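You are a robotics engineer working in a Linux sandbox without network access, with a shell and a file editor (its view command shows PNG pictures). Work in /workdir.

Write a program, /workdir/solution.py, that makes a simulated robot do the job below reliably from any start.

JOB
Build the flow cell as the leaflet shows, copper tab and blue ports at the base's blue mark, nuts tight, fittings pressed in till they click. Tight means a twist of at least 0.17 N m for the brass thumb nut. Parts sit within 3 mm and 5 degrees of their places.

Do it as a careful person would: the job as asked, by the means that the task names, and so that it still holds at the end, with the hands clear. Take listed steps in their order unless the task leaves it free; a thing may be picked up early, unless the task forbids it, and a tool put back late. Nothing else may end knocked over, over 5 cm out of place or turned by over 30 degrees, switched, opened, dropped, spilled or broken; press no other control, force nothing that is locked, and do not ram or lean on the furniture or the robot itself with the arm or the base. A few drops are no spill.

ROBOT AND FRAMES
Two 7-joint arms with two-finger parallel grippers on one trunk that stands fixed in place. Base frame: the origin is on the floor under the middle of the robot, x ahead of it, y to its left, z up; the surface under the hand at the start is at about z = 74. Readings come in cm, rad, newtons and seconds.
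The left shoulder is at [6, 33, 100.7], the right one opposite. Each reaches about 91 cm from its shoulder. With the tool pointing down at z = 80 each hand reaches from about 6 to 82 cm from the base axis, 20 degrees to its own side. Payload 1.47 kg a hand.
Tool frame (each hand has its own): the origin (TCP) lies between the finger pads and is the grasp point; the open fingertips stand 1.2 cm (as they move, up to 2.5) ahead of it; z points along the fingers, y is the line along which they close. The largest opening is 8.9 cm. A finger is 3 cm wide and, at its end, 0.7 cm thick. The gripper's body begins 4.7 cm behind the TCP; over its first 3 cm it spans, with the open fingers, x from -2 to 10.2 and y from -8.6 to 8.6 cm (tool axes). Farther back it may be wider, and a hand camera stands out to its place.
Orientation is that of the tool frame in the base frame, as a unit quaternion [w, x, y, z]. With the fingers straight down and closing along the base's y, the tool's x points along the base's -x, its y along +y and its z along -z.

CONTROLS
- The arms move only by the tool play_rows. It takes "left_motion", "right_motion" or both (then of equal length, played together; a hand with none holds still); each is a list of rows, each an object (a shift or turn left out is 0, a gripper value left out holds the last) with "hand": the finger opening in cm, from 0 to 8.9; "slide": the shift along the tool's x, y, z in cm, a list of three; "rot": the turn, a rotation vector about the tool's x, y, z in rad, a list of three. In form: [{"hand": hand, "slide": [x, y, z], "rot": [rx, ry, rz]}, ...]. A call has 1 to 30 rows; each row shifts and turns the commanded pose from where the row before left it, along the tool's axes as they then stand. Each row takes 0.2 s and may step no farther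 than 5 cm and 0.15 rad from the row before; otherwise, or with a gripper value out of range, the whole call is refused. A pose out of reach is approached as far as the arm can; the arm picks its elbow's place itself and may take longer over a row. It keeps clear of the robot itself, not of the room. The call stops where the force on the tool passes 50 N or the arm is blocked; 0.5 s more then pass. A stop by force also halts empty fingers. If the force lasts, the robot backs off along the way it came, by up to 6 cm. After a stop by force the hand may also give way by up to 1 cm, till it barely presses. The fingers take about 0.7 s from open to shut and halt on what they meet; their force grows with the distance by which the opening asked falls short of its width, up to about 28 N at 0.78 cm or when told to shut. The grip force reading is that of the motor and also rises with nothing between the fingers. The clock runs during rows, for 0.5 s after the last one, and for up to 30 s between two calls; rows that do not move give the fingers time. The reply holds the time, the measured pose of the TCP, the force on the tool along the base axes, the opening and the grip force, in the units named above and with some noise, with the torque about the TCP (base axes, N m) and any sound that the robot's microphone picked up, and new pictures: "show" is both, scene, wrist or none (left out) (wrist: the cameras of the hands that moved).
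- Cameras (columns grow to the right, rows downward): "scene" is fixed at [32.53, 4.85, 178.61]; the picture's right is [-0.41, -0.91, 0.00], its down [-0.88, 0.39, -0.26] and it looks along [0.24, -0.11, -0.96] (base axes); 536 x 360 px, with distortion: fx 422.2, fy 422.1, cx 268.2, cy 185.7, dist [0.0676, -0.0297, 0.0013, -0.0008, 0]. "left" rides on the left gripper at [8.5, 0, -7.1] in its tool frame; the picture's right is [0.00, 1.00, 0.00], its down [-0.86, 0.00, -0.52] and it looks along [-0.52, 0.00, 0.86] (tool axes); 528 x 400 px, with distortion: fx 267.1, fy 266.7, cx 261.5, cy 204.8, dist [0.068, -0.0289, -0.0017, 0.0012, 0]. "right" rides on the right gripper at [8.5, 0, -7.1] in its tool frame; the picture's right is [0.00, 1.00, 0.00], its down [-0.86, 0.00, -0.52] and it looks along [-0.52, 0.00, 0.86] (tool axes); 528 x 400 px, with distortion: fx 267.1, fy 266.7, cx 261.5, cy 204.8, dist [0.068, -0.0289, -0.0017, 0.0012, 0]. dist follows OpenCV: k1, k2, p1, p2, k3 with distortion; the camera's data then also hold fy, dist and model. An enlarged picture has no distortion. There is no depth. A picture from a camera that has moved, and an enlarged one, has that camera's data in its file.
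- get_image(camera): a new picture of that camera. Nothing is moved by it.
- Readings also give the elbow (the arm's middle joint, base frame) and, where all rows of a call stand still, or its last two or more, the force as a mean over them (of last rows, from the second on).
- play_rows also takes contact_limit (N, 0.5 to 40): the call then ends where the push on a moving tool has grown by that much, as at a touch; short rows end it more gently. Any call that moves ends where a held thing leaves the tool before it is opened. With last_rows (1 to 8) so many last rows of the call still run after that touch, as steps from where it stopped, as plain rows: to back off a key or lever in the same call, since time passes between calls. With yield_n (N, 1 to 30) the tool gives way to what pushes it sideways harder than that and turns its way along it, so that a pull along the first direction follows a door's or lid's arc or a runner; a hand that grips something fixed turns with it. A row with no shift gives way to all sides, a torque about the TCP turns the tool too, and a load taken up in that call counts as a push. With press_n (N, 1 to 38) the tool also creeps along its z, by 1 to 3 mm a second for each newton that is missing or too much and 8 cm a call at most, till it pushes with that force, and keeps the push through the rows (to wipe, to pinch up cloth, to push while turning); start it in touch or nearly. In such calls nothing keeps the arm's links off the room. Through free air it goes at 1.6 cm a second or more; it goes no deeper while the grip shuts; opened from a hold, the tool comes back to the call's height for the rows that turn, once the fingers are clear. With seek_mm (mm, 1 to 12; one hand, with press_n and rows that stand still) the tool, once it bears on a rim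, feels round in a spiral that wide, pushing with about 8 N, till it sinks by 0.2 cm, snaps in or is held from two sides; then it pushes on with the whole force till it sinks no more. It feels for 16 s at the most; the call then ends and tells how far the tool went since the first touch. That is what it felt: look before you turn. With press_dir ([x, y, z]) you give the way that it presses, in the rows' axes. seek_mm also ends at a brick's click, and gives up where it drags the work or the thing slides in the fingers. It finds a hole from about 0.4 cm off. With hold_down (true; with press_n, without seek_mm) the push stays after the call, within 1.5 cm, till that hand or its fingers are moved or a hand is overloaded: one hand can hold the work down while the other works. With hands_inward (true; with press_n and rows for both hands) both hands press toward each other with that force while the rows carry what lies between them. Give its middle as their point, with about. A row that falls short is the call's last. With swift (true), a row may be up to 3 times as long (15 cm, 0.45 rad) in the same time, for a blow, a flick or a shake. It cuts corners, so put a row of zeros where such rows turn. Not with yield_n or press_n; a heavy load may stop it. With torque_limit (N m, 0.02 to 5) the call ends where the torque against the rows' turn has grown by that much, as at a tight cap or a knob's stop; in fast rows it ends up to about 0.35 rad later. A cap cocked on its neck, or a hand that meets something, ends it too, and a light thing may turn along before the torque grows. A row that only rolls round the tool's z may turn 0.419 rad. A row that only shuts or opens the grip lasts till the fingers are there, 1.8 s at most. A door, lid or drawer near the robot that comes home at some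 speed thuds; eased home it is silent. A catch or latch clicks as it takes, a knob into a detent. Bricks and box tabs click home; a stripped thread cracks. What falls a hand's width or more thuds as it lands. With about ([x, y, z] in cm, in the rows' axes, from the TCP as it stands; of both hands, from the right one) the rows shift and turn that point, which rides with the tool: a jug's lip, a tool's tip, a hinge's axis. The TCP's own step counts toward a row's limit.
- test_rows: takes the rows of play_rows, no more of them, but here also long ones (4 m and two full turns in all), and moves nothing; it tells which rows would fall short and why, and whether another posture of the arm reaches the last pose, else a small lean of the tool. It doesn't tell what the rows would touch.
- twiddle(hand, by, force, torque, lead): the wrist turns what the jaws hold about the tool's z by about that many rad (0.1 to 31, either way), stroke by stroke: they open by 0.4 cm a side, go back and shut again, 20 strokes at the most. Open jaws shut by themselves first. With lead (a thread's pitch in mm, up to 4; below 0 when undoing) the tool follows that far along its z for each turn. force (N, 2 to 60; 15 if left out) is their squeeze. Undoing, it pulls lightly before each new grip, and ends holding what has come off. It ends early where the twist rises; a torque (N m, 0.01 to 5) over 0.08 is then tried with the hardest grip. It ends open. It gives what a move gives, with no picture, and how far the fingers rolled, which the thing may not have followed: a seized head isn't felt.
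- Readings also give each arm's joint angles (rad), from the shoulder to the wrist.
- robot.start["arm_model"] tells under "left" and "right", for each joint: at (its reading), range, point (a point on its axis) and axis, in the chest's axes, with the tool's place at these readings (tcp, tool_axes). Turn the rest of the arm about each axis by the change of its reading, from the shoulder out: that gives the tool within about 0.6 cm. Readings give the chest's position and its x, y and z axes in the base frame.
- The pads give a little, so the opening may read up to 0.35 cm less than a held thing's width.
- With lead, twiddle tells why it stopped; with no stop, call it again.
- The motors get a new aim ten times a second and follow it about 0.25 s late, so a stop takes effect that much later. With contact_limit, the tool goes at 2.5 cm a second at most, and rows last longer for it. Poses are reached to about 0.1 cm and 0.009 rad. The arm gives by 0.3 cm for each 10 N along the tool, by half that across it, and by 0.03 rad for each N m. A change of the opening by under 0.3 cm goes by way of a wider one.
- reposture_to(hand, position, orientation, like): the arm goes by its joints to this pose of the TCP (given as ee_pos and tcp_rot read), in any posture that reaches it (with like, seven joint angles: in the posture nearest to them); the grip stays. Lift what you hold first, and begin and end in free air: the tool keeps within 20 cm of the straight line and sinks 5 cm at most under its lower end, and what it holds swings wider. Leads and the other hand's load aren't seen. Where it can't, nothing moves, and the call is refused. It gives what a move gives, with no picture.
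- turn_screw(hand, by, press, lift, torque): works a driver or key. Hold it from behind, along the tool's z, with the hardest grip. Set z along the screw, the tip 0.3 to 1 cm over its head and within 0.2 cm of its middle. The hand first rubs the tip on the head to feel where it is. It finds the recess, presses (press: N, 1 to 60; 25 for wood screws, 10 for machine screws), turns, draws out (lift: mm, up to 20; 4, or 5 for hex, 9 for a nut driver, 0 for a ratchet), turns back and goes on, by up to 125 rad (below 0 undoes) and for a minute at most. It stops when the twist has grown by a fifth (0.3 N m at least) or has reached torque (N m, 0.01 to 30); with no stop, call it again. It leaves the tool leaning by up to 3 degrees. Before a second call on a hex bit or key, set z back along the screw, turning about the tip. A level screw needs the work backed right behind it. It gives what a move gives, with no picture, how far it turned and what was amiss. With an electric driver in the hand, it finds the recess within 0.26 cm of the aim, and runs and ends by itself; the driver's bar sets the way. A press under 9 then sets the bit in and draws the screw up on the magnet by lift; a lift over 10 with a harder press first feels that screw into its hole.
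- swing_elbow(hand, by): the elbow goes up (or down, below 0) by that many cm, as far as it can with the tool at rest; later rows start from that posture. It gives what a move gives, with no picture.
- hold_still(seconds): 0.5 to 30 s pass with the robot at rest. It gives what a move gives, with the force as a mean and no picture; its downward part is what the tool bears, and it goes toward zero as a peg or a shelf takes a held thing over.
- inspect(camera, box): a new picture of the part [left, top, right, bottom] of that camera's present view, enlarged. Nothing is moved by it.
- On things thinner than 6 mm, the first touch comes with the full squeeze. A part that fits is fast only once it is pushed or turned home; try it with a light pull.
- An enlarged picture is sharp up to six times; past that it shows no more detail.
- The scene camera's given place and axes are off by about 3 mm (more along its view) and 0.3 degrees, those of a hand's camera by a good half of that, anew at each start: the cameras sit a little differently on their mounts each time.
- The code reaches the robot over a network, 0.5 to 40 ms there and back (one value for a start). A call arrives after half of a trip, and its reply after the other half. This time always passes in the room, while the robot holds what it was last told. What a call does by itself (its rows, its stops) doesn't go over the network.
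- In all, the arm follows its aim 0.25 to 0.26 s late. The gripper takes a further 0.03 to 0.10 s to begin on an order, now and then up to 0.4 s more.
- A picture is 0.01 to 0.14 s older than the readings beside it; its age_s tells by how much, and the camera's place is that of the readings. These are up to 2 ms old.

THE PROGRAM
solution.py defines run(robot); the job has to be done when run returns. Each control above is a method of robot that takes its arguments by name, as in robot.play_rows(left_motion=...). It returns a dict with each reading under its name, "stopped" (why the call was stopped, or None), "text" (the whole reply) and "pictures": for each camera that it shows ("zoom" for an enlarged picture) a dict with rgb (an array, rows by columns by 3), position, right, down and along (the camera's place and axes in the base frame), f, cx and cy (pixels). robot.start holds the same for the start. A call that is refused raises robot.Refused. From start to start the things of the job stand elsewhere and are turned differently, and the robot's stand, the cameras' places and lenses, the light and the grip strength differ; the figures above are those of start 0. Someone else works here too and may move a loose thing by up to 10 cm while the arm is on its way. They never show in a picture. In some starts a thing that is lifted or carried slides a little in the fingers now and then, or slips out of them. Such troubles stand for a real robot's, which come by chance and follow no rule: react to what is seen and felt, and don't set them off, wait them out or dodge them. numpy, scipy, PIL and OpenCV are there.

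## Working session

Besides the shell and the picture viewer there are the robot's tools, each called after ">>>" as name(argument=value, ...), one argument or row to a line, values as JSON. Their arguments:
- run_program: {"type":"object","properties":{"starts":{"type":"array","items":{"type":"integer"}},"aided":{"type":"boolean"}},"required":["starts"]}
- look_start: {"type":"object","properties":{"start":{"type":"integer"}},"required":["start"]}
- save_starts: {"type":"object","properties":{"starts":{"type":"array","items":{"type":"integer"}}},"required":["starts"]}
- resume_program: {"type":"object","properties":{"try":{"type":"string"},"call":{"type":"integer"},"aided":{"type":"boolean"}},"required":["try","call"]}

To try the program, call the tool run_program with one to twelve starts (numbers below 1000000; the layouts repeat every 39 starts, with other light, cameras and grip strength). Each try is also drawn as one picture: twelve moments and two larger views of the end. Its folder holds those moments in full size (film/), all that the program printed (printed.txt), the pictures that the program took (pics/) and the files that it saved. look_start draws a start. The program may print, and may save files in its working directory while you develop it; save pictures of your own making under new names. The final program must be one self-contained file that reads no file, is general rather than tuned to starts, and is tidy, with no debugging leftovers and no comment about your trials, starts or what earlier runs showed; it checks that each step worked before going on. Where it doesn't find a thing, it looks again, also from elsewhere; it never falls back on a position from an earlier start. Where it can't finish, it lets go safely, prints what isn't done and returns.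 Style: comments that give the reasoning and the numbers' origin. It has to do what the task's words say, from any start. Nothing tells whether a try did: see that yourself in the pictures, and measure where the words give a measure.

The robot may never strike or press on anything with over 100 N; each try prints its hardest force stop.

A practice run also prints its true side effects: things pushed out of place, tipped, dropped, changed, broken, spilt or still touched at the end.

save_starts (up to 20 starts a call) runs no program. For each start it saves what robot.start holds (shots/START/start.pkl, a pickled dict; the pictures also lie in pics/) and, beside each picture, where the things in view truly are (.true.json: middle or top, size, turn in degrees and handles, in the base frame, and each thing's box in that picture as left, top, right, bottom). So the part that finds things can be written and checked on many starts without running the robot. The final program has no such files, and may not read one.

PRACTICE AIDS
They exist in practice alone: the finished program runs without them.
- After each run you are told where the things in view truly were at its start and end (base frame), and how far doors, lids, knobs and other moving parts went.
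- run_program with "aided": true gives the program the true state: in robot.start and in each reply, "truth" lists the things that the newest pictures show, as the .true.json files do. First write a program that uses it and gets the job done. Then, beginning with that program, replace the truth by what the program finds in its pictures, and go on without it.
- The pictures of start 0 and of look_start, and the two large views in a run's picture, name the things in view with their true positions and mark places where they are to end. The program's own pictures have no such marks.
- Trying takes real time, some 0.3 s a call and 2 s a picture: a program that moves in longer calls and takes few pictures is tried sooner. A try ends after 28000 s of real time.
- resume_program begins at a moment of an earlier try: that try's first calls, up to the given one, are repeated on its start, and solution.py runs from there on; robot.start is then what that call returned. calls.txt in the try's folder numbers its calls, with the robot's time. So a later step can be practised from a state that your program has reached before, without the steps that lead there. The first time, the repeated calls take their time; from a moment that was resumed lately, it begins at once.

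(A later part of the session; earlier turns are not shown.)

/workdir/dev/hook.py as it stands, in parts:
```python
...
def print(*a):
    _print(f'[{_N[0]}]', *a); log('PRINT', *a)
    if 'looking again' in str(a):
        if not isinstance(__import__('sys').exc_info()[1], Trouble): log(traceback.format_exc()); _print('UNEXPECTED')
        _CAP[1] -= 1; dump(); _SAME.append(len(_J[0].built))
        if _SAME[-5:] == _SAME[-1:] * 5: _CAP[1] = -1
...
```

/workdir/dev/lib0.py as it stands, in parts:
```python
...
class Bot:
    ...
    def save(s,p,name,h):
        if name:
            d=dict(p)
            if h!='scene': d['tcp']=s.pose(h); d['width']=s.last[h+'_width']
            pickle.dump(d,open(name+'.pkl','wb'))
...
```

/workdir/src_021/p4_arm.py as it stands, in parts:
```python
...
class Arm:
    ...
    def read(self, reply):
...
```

```bash
cd /workdir; cat src/p8_job.py
```

```text
# ---------------------------------------------------------------------------------------------
# The leaflet's steps
# ---------------------------------------------------------------------------------------------

HOVER = 84.2   # a part's foot, when it is measured over the cell: clear of rods and fittings
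PITCH = 0.1    # of the M6 rods' thread
TORQUE = 0.22  # N m; 0.17 is asked for, and the wrist reads torques to about 0.03
FIRM = 0.7     # the fingers roll by up to 0.55 rad on a nut that does not turn
# Offsets in the tool's axes at which a hole is tried; one takes a part within about 0.07 cm.
SPOTS = [(0, 0), (-0.1, 0), (0.1, 0), (-0.05, 0.09), (-0.05, -0.09), (0.05, 0.09), (0.05, -0.09), (-0.2, 0), (0.2, 0)]
# How far a nut turns from the start of its thread until it meets the end plate.
ALL_THE_WAY = (NUT_START - CELL_TOP) / PITCH * 2 * np.pi


class Job(Bench):
    def __init__(self, robot):
        super().__init__(robot)
        self.turned, self.tight = {}, False  # how far each nut has been turned; whether all are tight
        self.doubted = None                  # the kind of part that last seemed to sit wrong in the fingers
        self.unpressed = set()               # the fittings that stand in their ports but may not have caught

    def draw_base_near(self):
        """Nuts are turned with the fingers straight down.  If a rod stands too far out for that,
        the base is drawn nearer, as little as will do."""
        arm, planner = self.right, Planner(self.things())
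        goal = nearer_place(self.base, arm, [*self.room.values(), *self.slots], self.loose)
        top = max([3.0] + [part.T[2, 3] + part.kind.height for part in self.built.values()])
        handle = self.part(LID) if LID in self.built else Thing(PIN_PAIR, self.base @ pose(z=top, yaw=np.pi / 2))
        opening = opening_for(handle.kind.width) + 0.3
        grasp = min(usual_grasps(handle, FETCH), key=lambda g: g.cost + planner.rate(arm, g.T, opening)[0])
        hold = inverse(grasp.T) @ self.base
        self.come_over(arm, grasp.T, opening)
        arm.grip(opening)
        self.measure_cell(self.look_at(arm, self.cell()[0]))
        self.come_down(arm, self.base @ inverse(hold))
        arm.pinch(grasp.width, handle.kind.name)
        arm.slide(goal @ inverse(hold), pace=0.2, give=25)
        self.base = pose(*(arm.T @ hold)[:2, 3], TABLE, heading(arm.T @ hold))
        arm.release()
        self.measure_cell(self.look_at(arm, self.cell()[0]), level_spread(0.4, 0.08))  # pins slip along the pads

    # ----- putting a part in -----

    def aim(self, spot):
        """Holds the load over its spot in the cell, measures both in one picture, and returns the
        tool pose that seats it."""
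        arm, kind = self.right, self.right.load.kind
        spot = inverse(self.base) @ self.carry_over(arm, kind.alike(self.base @ spot))
        arm.slide(at_height(self.base @ spot, HOVER) @ inverse(arm.load.T))
        views = self.look_at(arm, self.cell()[0], arm.held())
        self.measure_cell(views)
        # The felt does not show against the black gasket.  It is left to the touch, and so is a
        # part that has been taken anew on a picture's word.
        if kind not in (FELT, self.doubted):
            self.doubted = kind
            if self.measure_load(views, arm) and kind in SMALL:
                raise Trouble(f'the {kind.name} has slid in the fingers')
        self.doubted = None
        put = self.base @ spot @ inverse(arm.load.T)
        if kind in FITTINGS.values():  # the ports are in the end plate, wherever its play has left it
            lid = self.part(LID)
            put = self.measure(views, lid, level_spread(0.07, 0.01)).T @ inverse(lid.T) @ put
        if hand_gap(put, opening_for(arm.span, letting_go=True), blocks_of(self.things())) < GRAZE:
            raise Trouble(f'the {kind.name} cannot be put in as it is held')
        return put

    def poise(self, T):
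        """Goes exactly to a pose just over the first touch, and tells whether the way was free."""
        arm = self.right
        arm.slide(at_height(T, max(arm.T[2, 3], T[2, 3])), pace=0.3)
        if arm.T[2, 3] > T[2, 3] + 0.2 and arm.slide(T, pace=0.5, guard=5):
            return False
        for _ in range(2):
            if apart(arm.T, T) > 0.06:
                arm.slide(T)
        return True

    def lower(self, put, entry):
        """Lowers a flat part until it bears, slowly from where it may first touch (entry: how far
        over its seat that is).  The tapers of pins and rods take up what is left of the error, if
        the arm gives way.  Returns how far short of the seat it came to rest."""
        arm = self.right
        if self.poise(raised(put, entry + 0.3)) and not arm.sink(put[2, 3] + entry - 0.7, 0.1):
            arm.sink(put[2, 3] - 0.35, 0.2)
        return arm.T[2, 3] - put[2, 3]

    def feel_in(self, put, entry):
        """A nut or fitting keels over in the fingers if it is pushed on a rim with some 7 N.  So
        the mouth is felt for with 3 N, spot by spot, before it is pushed on; tells whether it was found."""
        arm = self.right
        for dx, dy in SPOTS:
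            T = raised(put, entry) @ pose(dx, dy)
            if not self.poise(raised(T, 0.25)):
                break
            if not arm.sink(T[2, 3] - 0.4, 0.07, guard=3) or arm.T[2, 3] < T[2, 3] - 0.35:
                arm.sink(put[2, 3] - 0.35, 0.15)
                return True
        return False

    def settle(self, put):
        """A part that has stopped on a taper goes on once the arm has given way."""
        arm = self.right
        for _ in range(3):
            before = arm.T[2, 3]
            arm.sink(put[2, 3] - 0.35, 0.1)
            if arm.T[2, 3] > before - 0.08:
                break
        return arm.T[2, 3] - put[2, 3]

    def build_in(self, index, seat):
        """Takes a part and brings it to its spot in the cell; seat does the last centimetres
        and tells whether that worked."""
        arm, (kind, spot) = self.right, PARTS[index]
        self.take(kind, kind.alike(self.base @ spot))
        for attempt in range(4):
            if seat(self.aim(spot), attempt):
                self.built[index] = Thing(kind, spot)
                arm.release()
                return
            arm.slide(raised(arm.T, 1), pace=0.3)
            arm.rise(TRAVEL - 3)
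        raise Trouble(f'the {kind.name} does not go into its place')

    def fell_in(self, index, within):
        """Tells whether a part has slipped from the fingers right into its place, and notes that."""
        kind, spot = PARTS[index]
        weights = [1, 1, 1, 3, 3, 3 * bool(kind.period)]
        for thing, T in itertools.product(self.loose, kind.alike(self.base @ spot)):
            if thing.kind is kind and np.abs(difference(T, thing.T) * weights).max() < within:
                self.loose.remove(thing)
                self.built[index] = Thing(kind, spot)
                return True
        return False

    def check_part(self, index):
        """Looks whether a part has stayed in its place."""
        views = self.look_at(self.right, self.cell()[0], self.part(index))
        self.measure_cell(views)
        if self.measure(views, self.part(index), [0.06, 0.06, 0.2, 0, 0, 0.01]).score < 0.3:
            raise Trouble(f'the {self.built.pop(index).kind.name} is not in its place')

    # ----- the stack -----

    def stack(self, index):
        arm, (kind, foot) = self.right, LAYERS[index]
        entry = {FELT: 0.7, END_PLATE: ROD_TOP - foot}.get(kind, PIN_TOP - foot)

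        def seat(put, attempt):
            # Fingertips that reach round a thin plate come to rest on the layer below it.
            allowed = 0.15 + overhang(raised(put, -foot), kind.width)
            if self.lower(put, entry) > allowed and self.settle(put) > allowed and attempt:
                arm.press(6, seek_mm=2)
                arm.sink(put[2, 3] - 0.35, 0.2)
            return -0.25 < arm.T[2, 3] - put[2, 3] < allowed

        if not self.fell_in(index, 0.18):  # less than a plate's thickness
            self.build_in(index, seat)
            self.check_part(index)

    # ----- the nuts -----

    def turn_nut(self, index, by):
        """Turns a nut by that much at most, and tells whether it got tight."""
        arm, planner, nut, opening = self.right, Planner(self.things()), self.part(index), 3.6
        grasp = min(usual_grasps(nut, [0]), key=lambda g: planner.rate(arm, g.T, opening, GRAZE)[0])
        self.come_over(arm, grasp.T, opening)
        arm.grip(opening)
        self.measure_cell(self.look_at(arm, self.cell()[0], nut))
        self.come_down(arm, self.part(index).T @ inverse(grasp.hold))
        nut = self.built.pop(index)  # it counts as there again once the fingers have felt it
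        arm.pinch(NUT.width, NUT.name)
        self.built[index] = nut
        arm.call('twiddle', hand='right', by=float(by), lead=10 * PITCH, torque=TORQUE)
        self.turned[index] += float(re.search(r'rolled: (\S+)', arm.text)[1])
        nut.T = at_height(nut.T, max(CELL_TOP, NUT_START - self.turned[index] / (2 * np.pi) * PITCH))
        stalled = re.search(r'too hard.* about (\S+) N m', arm.text)
        tight = 'torque asked' in arm.text or bool(stalled) and float(stalled[1]) >= 0.2
        arm.span = 0.0  # twiddle ends open
        arm.slide(raised(arm.T, 2.5), pace=0.5)
        arm.rise()
        if tight and self.turned[index] < ALL_THE_WAY - 2 * np.pi:
            raise Trouble('a nut turns hard before it is down')
        if self.turned[index] > ALL_THE_WAY + 8 * np.pi:
            del self.built[index]
            raise Trouble('a nut spins without taking the thread')
        return tight

    def turn_left(self, index):
        """The rods stand outside the stack, so a nut that pressed before the others are on would
        tip the end plate up over their threads.  Each is first run down to 0.13 cm over it."""
        return ALL_THE_WAY - 0.13 / PITCH * 2 * np.pi - self.turned[index]

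    def screw_on(self, index):
        def seat(put, attempt):
            if self.feel_in(put, ROD_TOP - NUT_START) and self.right.T[2, 3] > put[2, 3] + 0.12:
                self.settle(put)
            return abs(self.right.T[2, 3] - put[2, 3]) < 0.25

        if index not in self.built:
            self.turned[index], self.tight = 0.0, False
            self.build_in(index, seat)
        self.turn_nut(index, self.turn_left(index))

    def tighten(self):
        """Tightens crosswise.  Each nut relieves the others, so it goes round until none yields."""
        firm = 0
        for index in itertools.islice(itertools.cycle(NUTS), 24):
            before = self.turned[index]
            tight = self.turn_nut(index, 31)
            firm = 0 if not tight else firm + 1 if self.turned[index] - before < FIRM else 1
            if firm == len(NUTS):
                self.tight = True
                return
        raise Trouble('the nuts do not get tight')

    # ----- the fittings -----

    def press_in(self, index):
        arm = self.right

        def seat(put, attempt):
            def latched():
                return arm.sounds[before:][-1:] in (['snap'], ['click'])

            before = len(arm.sounds)
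            if not self.feel_in(put, BODY[0]):
                return False
            for force in (6, 10, 16):  # the catch takes at 5 to 8 N
                if not latched():
                    arm.press(force)
            return latched()

        if self.fell_in(index, 0.35):
            self.unpressed.add(index)
        else:
            self.build_in(index, seat)
            self.check_part(index)

    def press_home(self):
        """Presses fittings down with the shut fingertips.  One that is knocked pops out of its
        catch, by too little to be seen; so after a pop all of them are pressed."""
        arm = self.right
        if 'pop' in arm.sounds:
            self.unpressed, arm.sounds = set(PLUGS), []
        for index in sorted(self.unpressed):
            def over(turn):
                return self.part(index).T @ pose(z=PARTS[index][0].height + finger_tip(0) + 0.8) @ tool(turn)

            planner = Planner(self.things())
            turn = min(np.arange(8) * 45 * DEG, key=lambda turn: planner.rate(arm, over(turn), 0.0)[0])
            self.come_over(arm, over(turn), 0.0)
            self.measure_cell(self.look_at(arm, self.cell()[0]))
            arm.grip(0.0)
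            self.come_down(arm, over(turn))
            if not arm.sink(over(turn)[2, 3] - 1.3, 0.1, guard=4, give=10):
                raise Trouble(f'a {self.built.pop(index).kind.name} is not in its port')
            arm.press(16)
            arm.rise()
            self.unpressed.remove(index)

    # ----- the whole -----

    def to_do(self):
        """The steps that are left, in the leaflet's order."""
        if self.base is not None and not self.tight and rod_reach(self.base, self.right) > UPRIGHT_REACH + 0.6:
            yield 'bring the base within reach', self.draw_base_near
        for index, (kind, _) in enumerate(PARTS):
            if index == PLUGS[0] and not self.tight:
                yield 'tighten the nuts', self.tighten
            if index not in self.built or index in NUTS and self.turn_left(index) > 3:
                action = self.screw_on if index in NUTS else self.press_in if index in PLUGS else self.stack
                yield f'part {index + 1} ({kind.name})', functools.partial(action, index)
        if self.unpressed or 'pop' in self.right.sounds:
            yield 'press the fittings home', self.press_home

    def work(self):
        """After a mishap it gets clear, looks at everything anew and goes on from there, until one
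        step has taken ten tries."""
        tries, name, in_doubt = collections.Counter(), 'survey', True
        while any(self.to_do()) and tries[name] < 10:
            try:
                if in_doubt:
                    self.get_clear()
                    self.survey()
                name, action = next(self.to_do())
                action()
                in_doubt = False
            except Exception as trouble:  # whatever it is, the hands must not stay in the work
                print(f'{trouble}; looking again')
                in_doubt = True
            tries[name] += 1


def run(robot):
    job = Job(robot)
    job.work()
    try:
        job.get_clear()
        job.park(job.right)
    except Trouble as trouble:
        print(trouble)
    left = [name for name, _ in job.to_do()]
    print('Not done: ' + '; '.join(left) if left else 'The cell is built.')
```

```bash
cd /workdir; cat src/p7_bench.py
```

```text
# ---------------------------------------------------------------------------------------------
# The bench: what stands where, and how the hands take things and set them down
# ---------------------------------------------------------------------------------------------

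# Camera places 44 cm over the bench and the tool's pitch there; each picture covers 52 x 40 cm.
STATIONS = [(44, -33, 15), (60, -31, 15), (72, -32, 24), (68, 5, 22), (58, 6, 15), (44, 5, 15)]
LEFT_STATIONS = [(64, 20, 24), (73, 27, 24), (68, 38, 24)]  # over the apparatus


class Bench:
    def __init__(self, robot):
        self.last_seen = {}  # for each kind, where a part of it last went missing
        self.right, self.left = Arm(robot, 'right', self.last_seen), Arm(robot, 'left', self.last_seen)
        self.room, self.slots, self.loose, self.base, self.grey = {}, [], [], None, None
        self.built = {}  # the parts in the cell by their index in PARTS, posed in the base's frame
        self.surveys, self.missing = 0, 0
        self.failed = []  # the tool poses of the grasps that were tried since one last held

    def part(self, index):
        return Thing(self.built[index].kind, self.base @ self.built[index].T)

    def cell(self):
        return [] if self.base is None else [Thing(BASE, self.base), *map(self.part, self.built)]

    def things(self, but=None):
        return [t for t in [*self.room.values(), *self.slots, *self.cell(), *self.loose] if t is not but]

    # ----- looking -----

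    def park(self, arm):
        if apart(arm.T, arm.rest) > 2 and not arm.go([arm.rest], blocks_of(self.things())):
            raise Trouble(f'the {arm.name} arm has no free way to its place of rest')

    def use(self, arm):
        """Takes the other arm out of this one's way."""
        self.park(self.left if arm is self.right else self.right)

    def go(self, arm, poses):
        self.use(arm)
        if arm.opening < 8.5:  # open fingers hide the least
            arm.grip(8.9)
        return arm.go(poses, blocks_of(self.things()))

    def overview(self, arm, stations):
        """Pictures from high up; in each survey they are taken from somewhat different places."""
        views, (shift, yaw) = [], [(-3, -15 * DEG), (0, 0), (3, 20 * DEG)][self.surveys % 3]
        for x, y, pitch in stations:
            if self.go(arm, [pose(x + shift, y + aside, 118) @ tool(yaw, pitch * DEG) @ pose(-8.5, 0, 7.1)
                             for aside in (0, 4, 8, 12)]):
                views.append(arm.picture([99, 0, 429, 250]))  # the part that the fingers leave free
        if not views:
            raise Trouble('no place was found to look from')
        return views

    def around(self, T, size):
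        """Pictures of a box on the bench from 25 cm, one from each side that the arm gets to."""
        arm, views = self.right, []
        for side in heading(T) + np.arange(4) * np.pi / 2:
            if self.go(arm, [pose(*T[:2, 3], TABLE + 3, side + turn * DEG)
                             @ pose(25 * np.sin(slant * DEG), 0, 25 * np.cos(slant * DEG))
                             @ tool(0, pitch * DEG) @ pose(-8.5, 0, 7.1)
                             for turn in (0, 25, -25, 45, -45) for slant, pitch in ((38, 0), (28, 14), (22, 24))]):
                views.append(arm.look(place(at_height(T, TABLE), patch(0, 0, size[2], size))))
        return views

    def look_at(self, arm, *things):
        """A close picture of some things, from where the hand is."""
        points = np.concatenate([place(t.T, t.kind.shape.edges[:, 0]) for t in things])
        return [arm.look(np.concatenate([points + [x, y, 0] for x, y in rectangle(1.4, 1.4)]))]

    def measure(self, views, thing, spread, axes=None):
        """A thing's pose and score in some pictures, with all the others as what may hide it."""
        others = self.things() + [arm.held() for arm in (self.right, self.left) if arm.load]
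        others = [t for t in others if t.kind is not thing.kind or not np.allclose(t.T, thing.T, atol=0.01)]
        return Finder(views, self.grey, others).again(thing, np.asarray(spread, float), axes)

    def measure_cell(self, views, spread=level_spread(0.15, 0.015)):
        """Once the end plate is on, it hides most of the base; it has 0.07 cm of play on the rods."""
        scores = []
        if LID in self.built:
            lid = self.measure(views, self.part(LID), spread)
            self.base, spread, scores = at_height(lid.T, TABLE), level_spread(0.04, 0.006), [lid.score]
        base = self.measure(views, self.cell()[0], spread)
        if max(scores + [base.score]) < 0.35:
            raise Trouble('the base is not where it was')
        self.base = base.T

    def measure_load(self, views, arm):
        """Measures the part in the fingers, and tells whether it has slid there; the pads leave it
        three ways to move.  A small part's size says little about its distance from the camera,
        so it is taken to sit where it was grasped, or straight below, while the picture allows."""
        held = arm.held()
        sideways = 0.03 if held.kind in SMALL else 0.12
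        near, far = (self.measure(views, held, [x, 0.06, z, 0.005, turn, 0.005], arm.T)
                     for x, z, turn in ((sideways, 0.12, 0.02), (0.6, 0.6, 0.2)))
        best = far if far.score > near.score + 0.15 else near
        if best.score < 0.45:  # well-seated parts score 0.55 or more, keeled ones under 0.4
            raise Trouble(f'the {held.kind.name} does not sit in the fingers as it should')
        arm.load.T = inverse(arm.T) @ best.T
        return best is far or np.linalg.norm(difference(held.T, best.T)[:3]) > 0.3

    # ----- the survey -----

    def find_fixture(self, kind, found):
        if not found:
            raise Trouble(f'the {kind.name} was not found')
        self.room[kind] = max(found, key=lambda thing: thing.score)

    def study_base(self, views):
        """Finds the bare base and its blue mark, and how the camera sits on its mount."""
        found = Finder(views, self.grey, self.room.values()).level_things(BASE, TABLE, 4)
        if not found:
            raise Trouble('the base was not found')
        T = max(found, key=lambda thing: thing.score).T
        finder = Finder(self.around(T, (6.5, 4.7, 4.2)) + views, self.grey)
        T = finder.fitted(BASE, T, level_spread(0.3, 0.02)).T
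        T, self.right.mount, _ = fit_mount(finder.views, BASE.shape, T, self.right.mount)
        mark, T = max(((finder.blue_mark(S) or 0, S) for S in (T, T @ pose(yaw=np.pi))), key=lambda pair: pair[0])
        if mark < 0.15:
            raise Trouble("the base's blue mark was not seen")
        self.base = T

    def find_cell(self, views):
        """Finds the cell again; it may have been shifted, or a part may have fallen on it.
        Returns the close pictures of it."""
        def refitted(T):
            parts = {index: Thing(part.kind, T @ part.T) for index, part in self.built.items()}
            return Finder(views, self.grey, parts.values()).again(parts.get(LID, Thing(BASE, T)), spread)

        finder, spread = Finder(views, self.grey, self.room.values()), level_spread(0.2, 0.02)
        found = (finder.end_plates(TABLE + LAYERS[LID][1]) if LID in self.built else
                 finder.level_things(BASE, TABLE, 4))
        places = [at_height(t.T, TABLE) @ pose(yaw=np.pi * (t.T[:2, 0] @ self.base[:2, 0] < 0))
                  for t in found if apart(t.T, self.base) < 12]
        self.base = at_height(max(map(refitted, [self.base, *places]), key=lambda thing: thing.score).T, TABLE)
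        close = self.around(self.base, (9, 9, 4.2))
        self.measure_cell(close + views)
        return close

    def find_parts(self, views):
        """The parts that are still to be built in, as far as they stand or lie in a usual way."""
        finder = Finder(views, self.grey, [t for t in self.room.values() if t.kind is not HOLDER] + self.cell())
        wanted, parts = self.wanted(), []

        def seek(kinds, search):
            if any(kind in wanted for kind in kinds):
                parts.extend(finder.keep(search(), wanted))

        seek([END_PLATE], lambda: finder.end_plates(TABLE))
        seek(PLATES, lambda: finder.plates(TABLE + RAIL_TOP) + (finder.plates(TABLE) if self.slots else []))
        self.slots = self.slots or [Thing(SLOT, at_height(t.T, TABLE)) for t in parts if t.kind in PLATES]
        finder.known += self.slots
        holders = [holder for holder in finder.level_things(HOLDER, TABLE, 8) if holder.score > 0.6]
        self.room.update({HOLDER: holder for holder in finder.keep(holders, [HOLDER])})
        seek([FELT], lambda: finder.felts(TABLE))
        for kind in (NUT, *FITTINGS.values()):
            seek([kind], lambda: finder.round_things(kind))
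        return parts

    def wanted(self, found=()):
        """The kinds of the parts that are neither in the cell nor among these."""
        kinds = [kind for index, (kind, _) in enumerate(PARTS) if index not in self.built]
        for thing in found:
            kinds.remove(thing.kind)
        return kinds

    def examine(self, kind, T, reach, views=(), guesses=()):
        """Looks from all sides for a part that may lie in any attitude within reach of a place, and
        notes it.  A match that is off to one side gets a look of its own."""
        self.last_seen[kind] = T
        for _ in range(2):
            views = self.around(pose(*T[:3, 3], 45 * DEG), (min(reach + 4, 9),) * 2 + (3,)) + list(views)
            thing = StrayFinder(views, self.grey, self.things()).stray(kind, T[:3, 3], reach, guesses)
            if thing is None:
                return False
            if apart(thing.T, T) < 5:
                break
            T, reach, guesses = thing.T, 3, [thing.T]
        thing.T, thing.fallen = settled(thing), True
        self.loose.append(thing)
        return True

    def account_for(self, found, views):
        """Sets what a survey has found against what was known.  Whatever is new, moved or missing
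        may have fallen, and its attitude cannot be told from far above."""
        def same(a, b):
            return a.kind is b.kind and apart(a.T, b.T) < 0.5 and abs(tilt(a.T) - tilt(b.T)) < 0.1

        former = self.loose
        self.loose = [t for t in found if any(same(t, old) and not old.fallen for old in former)]
        changed = [t for t in found if t not in self.loose]
        # Those that were there before may be covered now; the look before their grasp will tell.
        for old in former:
            unseen = not any(same(old, t) for t in found)
            if unseen and not old.fallen and old.kind in self.wanted(self.loose + changed):
                self.loose.append(old)
        for thing in changed + [old for old in former if old.fallen]:
            if thing.kind in self.wanted(self.loose) and not any(same(thing, t) for t in self.loose):
                self.examine(thing.kind, thing.T, 3, views, [thing.T])
        for kind in dict.fromkeys(self.wanted(self.loose)):
            due = [self.base @ spot for part, spot in PARTS[len(self.built):][:1] if part is kind]
            self.examine(kind, self.last_seen.get(kind, self.base), 70, views, due)

    def survey(self):
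        """Finds the room, the cell and all parts that are still to be built in."""
        self.surveys += 1
        arm = self.right
        if WALL not in self.room:  # the elbow works close to it; tipping the hand is safe before that
            arm.slide(pose(*arm.T[:3, 3]) @ step(turn=(-15 * DEG, 0, 0)) @ tool(np.pi - 0.2 * (self.surveys - 1)))
            self.find_fixture(WALL, Finder([arm.picture([0, 0, *PICTURE])], None).wall())
        views = self.overview(arm, STATIONS)
        if APPARATUS not in self.room:
            # Most of what the pictures show is bench.
            self.grey = np.median(np.concatenate([v.rgb[::4, ::4].reshape(-1, 3) for v in views]), axis=0)
            self.find_fixture(WALL, Finder(views, self.grey).wall())
            self.find_fixture(LEAFLET, Finder(views, self.grey).leaflet())
            self.find_fixture(APPARATUS, Finder(self.overview(self.left, LEFT_STATIONS), self.grey).apparatus())
        if self.base is None:
            self.study_base(views)
            self.loose = self.find_parts(views)
        else:
            close = self.find_cell(views)
            self.account_for(self.find_parts(views), close + views)
        missing, before = self.wanted(self.loose), self.missing
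        self.missing = len(missing)
        if len(missing) > before:  # it may be in the way; if it stays unseen, its step will tell
            raise Trouble(f'a {missing[0].name} is not seen')

    # ----- taking and setting down -----

    def choose(self, kind, targets):
        """A part, an arm, a grasp, and where to set it down first if it can't go straight in.
        One that has fallen comes first, since it may be in the way."""
        arms, shoulder = [self.right, self.left], pose(*self.right.chain.points[0])
        things = sorted((t for t in self.loose if t.kind is kind), key=lambda t: apart(t.T, shoulder))
        if not things:
            raise Trouble(f'no {kind.name} was found')
        for fallen in (True, False):
            planners = [(t, Planner(self.things(but=t), self.failed)) for t in things if t.fallen == fallen]
            for thing, planner in planners:
                way = is_level(thing) and planner.transfer(kind, usual_grasps(thing, DIRECT), targets, arms[:1])
                if way:
                    return thing, *way, None
            for thing, planner in planners:
                way = planner.detour(thing, targets, self.slots, arms)
                if way:
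                    return thing, *way
        self.push_out(max(things, key=lambda thing: thing.fallen))
        raise Trouble(f'there was no room to grasp the {kind.name}')

    def push_out(self, thing):
        """Pushes a part out of a corner, more gently than would shift the cell."""
        arm = self.right
        path = Planner(self.things(but=thing)).shove(thing, arm)
        if path:
            self.come_over(arm, path[0], 0.0, but=thing)
            arm.grip(0.0)
            self.come_down(arm, path[0])
            thing.fallen, self.last_seen[thing.kind] = True, path[-1]
            if not arm.slide(path[1], pace=0.15, guard=4):
                arm.slide(path[2], pace=0.3, guard=4)

    def come_over(self, arm, T, opening, but=None):
        """Goes to the height of travel over a tool pose, in a posture that is good down there."""
        self.use(arm)
        angles = Planner(self.things(but)).rate(arm, T, opening, GRAZE)[1]
        if angles is None:
            raise Trouble(f'the {arm.name} hand has no room at {T[:3, 3].round()}')
        over = drawn_back(T, 3.5)
        way = difference(arm.T, at_height(over, arm.T[2, 3]))
        there = np.abs(way * [1, 1, 1, 10, 10, 10]).max() < 1 and np.abs(angles - arm.angles).max() < 0.4
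        if not there and not arm.travel(at_height(over, max(TRAVEL, over[2, 3])), angles, blocks_of(self.things())):
            raise Trouble(f'the {arm.name} arm has no free way to {T[:3, 3].round()}')

    def come_down(self, arm, T):
        arm.slide(drawn_back(T, 3.5))
        if arm.slide(T, pace=0.35, guard=5) and arm.T[2, 3] > T[2, 3] + 0.2:
            raise Trouble(f'the {arm.name} hand met something on its way down')

    def pick(self, arm, thing, grasp):
        T = thing.T @ inverse(grasp.hold)
        self.come_down(arm, T)
        if thing.kind.height < 0.5 and grasp.under < 0.2:
            arm.sink(T[2, 3] - 0.3, 0.05, guard=2.5)  # the pads hold a thin plate only from its very floor
        arm.pinch(grasp.width, thing.kind.name)
        hold = inverse(arm.T) @ thing.T
        hold[1, 3] = grasp.hold[1, 3]  # the fingers have centred it
        arm.load = Thing(thing.kind, hold)
        self.loose.remove(thing)
        arm.slide(raised(arm.T, 1.2), pace=0.3)
        arm.rise()

    def take(self, kind, targets):
        """Ends with a part in the right hand, held so that it can be put at one of the targets."""
        for _ in range(8):
            thing, arm, grasp, stops = self.choose(kind, targets)
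            opening = opening_for(grasp.width)
            self.failed.append(grasp.T)
            self.come_over(arm, grasp.T, opening, but=thing)
            roomy = Planner(self.things(but=thing)).rate(arm, grasp.T, opening + 0.5, 0.3)[0] < np.inf
            arm.grip(opening + 0.5 * roomy)
            # The left camera's mount is not measured, so its distances are off by some 0.15 cm.
            spread = [0.35, 0.35, 0.15 * (arm is self.left), 0, 0, 0.05]
            seen = self.measure(self.look_at(arm, thing), thing, spread, pose())
            if seen.score < 0.4:
                self.loose.remove(thing)
                self.last_seen[kind] = thing.T
                raise Trouble(f'the {kind.name} is not where it was')
            thing.T = at_height(seen.T, thing.T[2, 3])
            T = thing.T @ inverse(grasp.hold)
            gap = hand_gap(T, arm.opening, blocks_of(self.things(but=thing)))
            if apart(T, grasp.T) > 0.7 or gap < max(grasp.margin - CLEAR, GRAZE):
                self.failed.pop()  # it was not tried; the part's true place calls for a new plan
                continue
            self.pick(arm, thing, grasp)
            self.failed.clear()
            if stops is None:
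                return
            thing = self.set_down(arm, stops, sure=is_level(thing))
            if thing.fallen:
                self.loose.remove(thing)
                if not self.examine(kind, thing.T, 6, guesses=[thing.T]):
                    raise Trouble(f'the {kind.name} is not where it was set down')
        raise Trouble(f'the {kind.name} could not be brought within reach')

    def carry_over(self, arm, targets):
        """Carries the load over the best of some targets, which it returns."""
        target = Planner(self.things()).put(arm, arm.load.kind, arm.load.T, arm.span, targets, GRAZE)
        if target is None:
            raise Trouble(f'the {arm.load.kind.name} cannot be put down as it is held')
        self.come_over(arm, target @ inverse(arm.load.T), opening_for(arm.span, letting_go=True))
        return target

    def set_down(self, arm, targets, sure=False):
        """Returns the part, marked as fallen unless it is sure to stay just as it is put."""
        target, hold = self.carry_over(arm, targets), arm.load.T
        try:
            slid = self.measure_load(self.look_at(arm, arm.held()), arm)
            target, hold = self.carry_over(arm, targets) if slid else target, arm.load.T
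        except Trouble:  # however it hangs, the descent ends where it touches
            if not arm.load:
                raise
            slid = True
        put = target @ inverse(hold)
        put = raised(put, overhang(put, arm.span))
        arm.slide(raised(put, 6))
        if not arm.slide(raised(put, 0.7), pace=0.45, guard=4):
            arm.slide(raised(put, -0.5), pace=0.07, guard=2.5)
        thing = Thing(arm.load.kind, target)
        thing.fallen = slid or not sure
        self.loose.append(thing)
        arm.release()
        return thing

    def get_clear(self):
        """Sets down what the hands hold, upright if that can be done, and lifts them."""
        for arm in (self.right, self.left):
            if arm.load:
                arm.rise()
                held, planner = arm.held(), Planner(self.things())

                def as_held(thing, at):
                    return [raised(T, overhang(T @ inverse(arm.load.T), arm.span)) for T in unturned_poses(thing, at)]

                for poses, slots in ((upright_poses, self.slots), (halfway_poses, []), (as_held, [])):
                    places = itertools.islice(planner.free_places(held.kind, slots, held.T), 5)
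                    targets = [T for at in places for T in poses(held, at)]
                    if planner.put(arm, held.kind, arm.load.T, arm.span, targets, GRAZE) is not None:
                        break
                self.set_down(arm, targets)
            if arm.span:
                arm.release()
            if arm.T[2, 3] < TRAVEL - 3:
                arm.slide(drawn_back(arm.T, 3), pace=0.5)
            arm.rise()
```

```bash
cd /workdir; cat > tools/sheet.py <<'EOF'
import sys,glob
from PIL import Image, ImageDraw
run=sys.argv[1]; out=sys.argv[2]; nums=sys.argv[3:]
ims=[]
for n in nums:
    f=glob.glob(f'runs/{run}/pics/{int(n):03d}_*.png')
    im=Image.open(f[0]).convert('RGB'); im.thumbnail((420,330)); ImageDraw.Draw(im).text((3,3),n,fill=(255,255,0)); ims.append(im)
c=min(4,len(ims)); r=(len(ims)+c-1)//c
S=Image.new('RGB',(c*420,r*330))
for i,im in enumerate(ims): S.paste(im,((i%c)*420,(i//c)*330))
S.save(out)
EOF
python3 tools/sheet.py 031_start20 pics/s20a.png 168 180 183 191 200 211 223 289 298 394 405 416
```

```text
Traceback (most recent call last):
  File "/workdir/tools/sheet.py", line 7, in <module>
    im=Image.open(f[0]).convert('RGB'); im.thumbnail((420,330)); ImageDraw.Draw(im).text((3,3),n,fill=(255,255,0)); ims.append(im)
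                  ~^^^
IndexError: list index out of range
```

View /workdir/pics/s20a.png

```text
The path /workdir/pics/s20a.png does not exist. Please provide a valid path.
```

```bash
cd /workdir; ls runs/031_start20/pics | grep png | sed 's/_zoom.png//' | sort -n | tr '\n' ' ' | head -c 1200; echo; grep insp runs/031_start20/calls.txt | awk '{printf "%s ", $1}' | head -c 1000; grep -c insp runs/031_start20/calls.txt
```

```text
000_left.png 000_right.png 000_scene.png 002 006 008 010 012 015 017 021 023 025 029 031 034 036 039 041 043 046 048 050 053 055 058 060 063 065 068 070 073 075 078 080 082 084 087 089 091 094 096 098 101 103 105 108 111 113 115 118 121 123 126 135 147 150 159 171 183 186 195 208 211 220 230 242 255 268 277 280 282 284 286 288 290 292 294 296 299 301 303 305 307 309 312 314 317 326 335 347 361 375 385 387 389 391 393 395 397 400 402 404 406 408 410 412 415 417 419 421 423 425 428 437 448 460 473 486 495 497 499 501 504 506 508 510 512 514 516 518 520 522 525 527 529 531 533 535 538 546 557 570 582 594 603 605 607 609 611 613 615 617 619 622 624 626 628 630 632 634 636 638 641 643 646 654 664 676 687 702 711 713 715 717 719 721 723 725 727 729 731 733 735 737 740 742 744 746 748 750 753 761 770 783 795 807 817 819 821 823 825 827 829 831 833 835 837 839 841 843 845 847 849 851 854 856 859 867 876 887 901 913 922 924 926 928 930 932 934 936 938 940 942 944 947 949 951 953 955 957 959 961 964 972 982 994 1005 1017 1026 1028 1030 1032 1034 1036 1038 1040 1042 1045 1047 1049 1051 1053 1055 1057 1059 1061 1063 1065 1068 1076 1085 1097 1100 1108 1119 1122 1130 1138 1141 1149 1159 1162 117
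2 5 7 9 11 13 15 18 20 22 25 27 29 31 33 35 37 39 41 43 45 47 49 51 53 55 57 59 61 63 65 67 69 71 73 75 77 79 81 83 85 87 89 91 93 95 97 99 101 103 106 114 124 127 135 146 157 160 168 180 183 191 200 211 223 235 244 246 248 250 252 254 256 258 260 262 264 266 268 270 272 274 276 278 281 289 298 309 322 335 345 347 349 351 353 355 357 359 361 363 365 367 369 371 373 375 377 379 381 383 386 394 405 416 429 441 450 452 454 456 458 460 462 464 466 468 470 472 474 476 478 480 482 484 486 488 491 499 509 522 533 545 554 556 558 560 562 564 566 568 570 572 574 576 578 580 582 584 586 588 590 592 595 603 613 624 635 649 658 660 662 664 666 668 670 672 674 676 678 680 682 684 686 688 690 692 694 696 699 707 716 728 740 752 761 763 765 767 769 771 773 775 777 779 781 783 785 787 789 791 793 795 797 799 802 810 819 830 843 855 864 866 868 870 872 874 876 878 880 882 884 886 888 890 892 894 896 898 900 902 905 913 923 934 945 957 966 968 970 972 974 976 978 980 982 984 986 988 990 992 994 996 998 395
```

```bash
cd /workdir; cat > tools/sheet.py <<'EOF'
import sys,glob,os
from PIL import Image, ImageDraw
def picmap(run):
    calls=[int(l.split()[0]) for l in open(f'runs/{run}/calls.txt') if 'inspect' in l]
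    fs=sorted(glob.glob(f'runs/{run}/pics/*_zoom.png'),key=lambda f:int(os.path.basename(f).split('_')[0]))
    return dict(zip(calls,fs))
if __name__=='__main__':
    run=sys.argv[1]; out=sys.argv[2]; nums=sys.argv[3:]; M=picmap(run)
    ims=[]
    for n in nums:
        f=M[int(n)] if int(n)>0 else list(M.values())[int(n)]
        im=Image.open(f).convert('RGB'); im.thumbnail((420,330)); ImageDraw.Draw(im).text((3,3),n,fill=(255,255,0)); ims.append(im)
    c=min(4,len(ims)); r=(len(ims)+c-1)//c
    S=Image.new('RGB',(c*420,r*330))
    for i,im in enumerate(ims): S.paste(im,((i%c)*420,(i//c)*330))
    S.save(out)
EOF
python3 tools/sheet.py 031_start20 pics/s20a.png 168 180 183 191 200 211 223 289 298 394 405 416
```

```text
(no output)
```

View /workdir/pics/s20a.png

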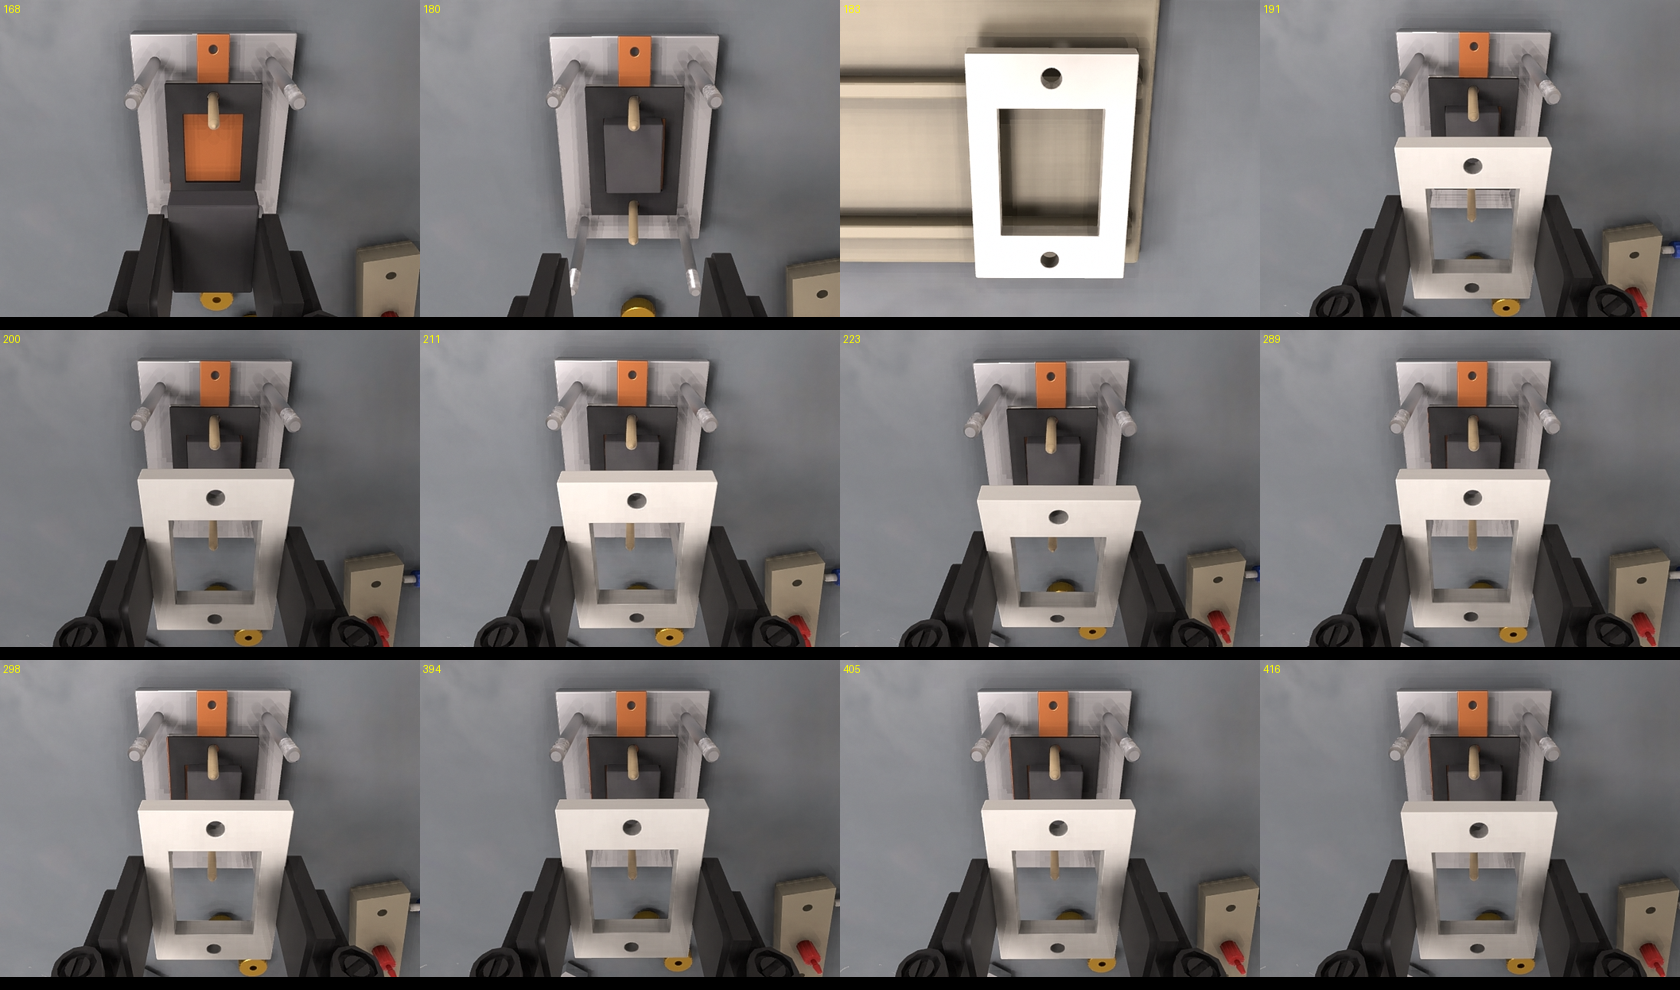

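```bash
cd /workdir; python3 - <<'EOF'
exec(open('tools/sheet.py').read().split("if __name__")[0])
M=picmap('031_start20')
ims=[Image.open(M[n]).convert('RGB') for n in (180,256,258,260,262,357)]
print([im.size for im in ims])
S=Image.new('RGB',(3*640,2*500))
for i,im in enumerate(ims):
    w,h=im.size
    if i: im=im.crop((w*0.2,h*0.15,w*0.8,h*0.85))
    s=min(640/im.size[0],500/im.size[1]); im=im.resize((int(im.size[0]*s),int(im.size[1]*s)),Image.LANCZOS)
    import numpy as np
    a=(np.array(im)/255.)**0.6*255
    S.paste(Image.fromarray(a.astype('uint8')),((i%3)*640,(i//3)*500))
S.save('pics/s20b.png')
EOF
grep -n "FELT" src/*.py
```

```text
[(528, 399), (528, 399), (528, 399), (528, 399), (528, 399), (528, 399)]
src/p1_shapes.py:195:PLATE, WINDOW, FELT_LENGTH = (7.4, 5.0), (4.2, 3.2), 4.0
src/p1_shapes.py:329:FELT = Kind('felt pad', Shape().slab(FELT_LENGTH, 3.0, 0, 1.0, spacing=0.15), 1.0, 3.0, 0.48)
src/p1_shapes.py:339:PLATES, SMALL = (COPPER, ANODE, GASKET, MEMBRANE, FRAME), (FELT, NUT, *FITTINGS.values())
src/p1_shapes.py:342:LAYERS = [(COPPER, 2.0), (GASKET, 2.3), (FELT, 2.3), (FRAME, 2.6), (GASKET, 3.39),
src/p3_finding.py:165:        return [pad for pad in self.level_things(FELT, foot, 12) if self.is_dark(pad.T)]
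src/p4_strays.py:189:        return self.is_dark(T) if kind is FELT else self.rings(T) >= 2
src/p7_bench.py:157:        seek([FELT], lambda: finder.felts(TABLE))
src/p8_job.py:56:        if kind not in (FELT, self.doubted):
src/p8_job.py:148:        entry = {FELT: 0.7, END_PLATE: ROD_TOP - foot}.get(kind, PIN_TOP - foot)
```

View /workdir/pics/s20b.png

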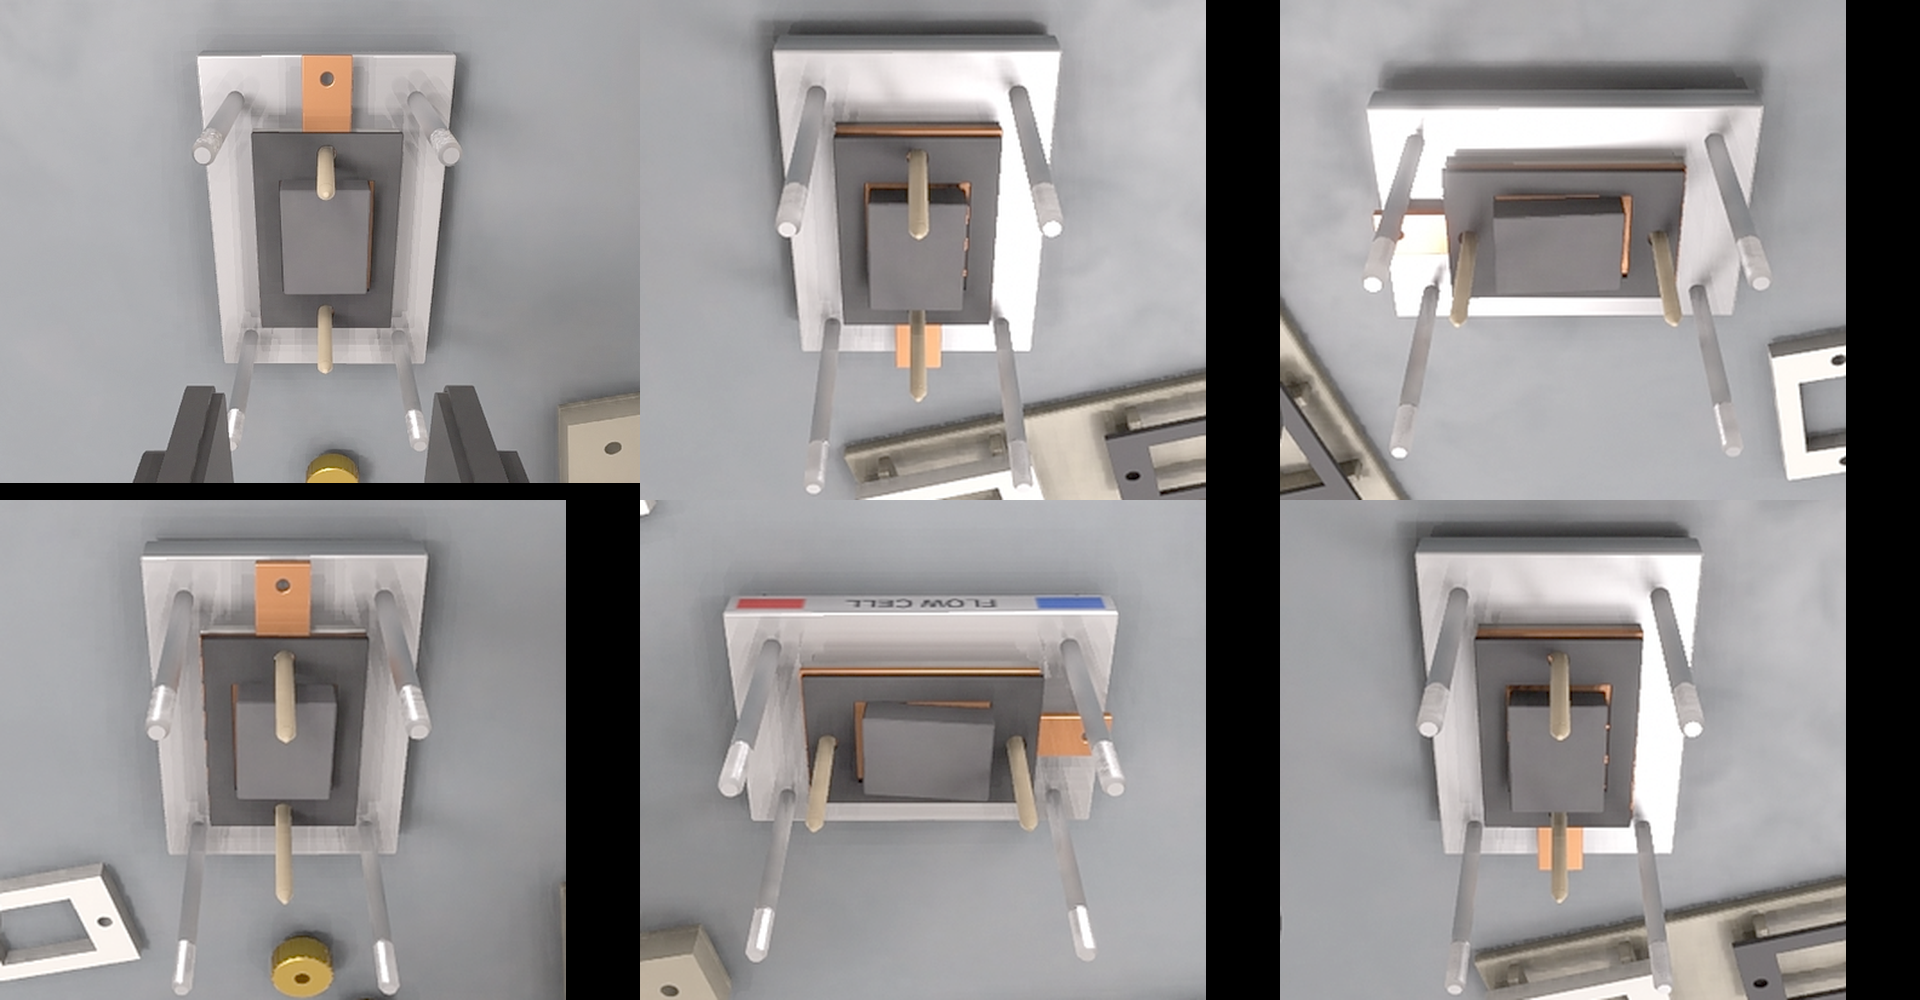

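```bash
cd /workdir; cat > tools/ends.py <<'EOF'
import sys
exec(open('tools/sheet.py').read().split("if __name__")[0])
runs=sorted(glob.glob(f'runs/{sys.argv[1]}_start*'),key=lambda r:int(r.split('start')[1]))
S=Image.new('RGB',(4*480,((len(runs)+3)//4)*365))
for i,r in enumerate(runs):
    r=os.path.basename(r); im=Image.open(list(picmap(r).values())[-1]).convert('RGB'); im.thumbnail((480,365)); ImageDraw.Draw(im).text((3,3),r,fill=(255,255,0))
    S.paste(im,((i%4)*480,(i//4)*365))
S.save(f'pics/ends_{sys.argv[1]}.png')
EOF
python3 tools/ends.py 031
```

```text
(no output)
```

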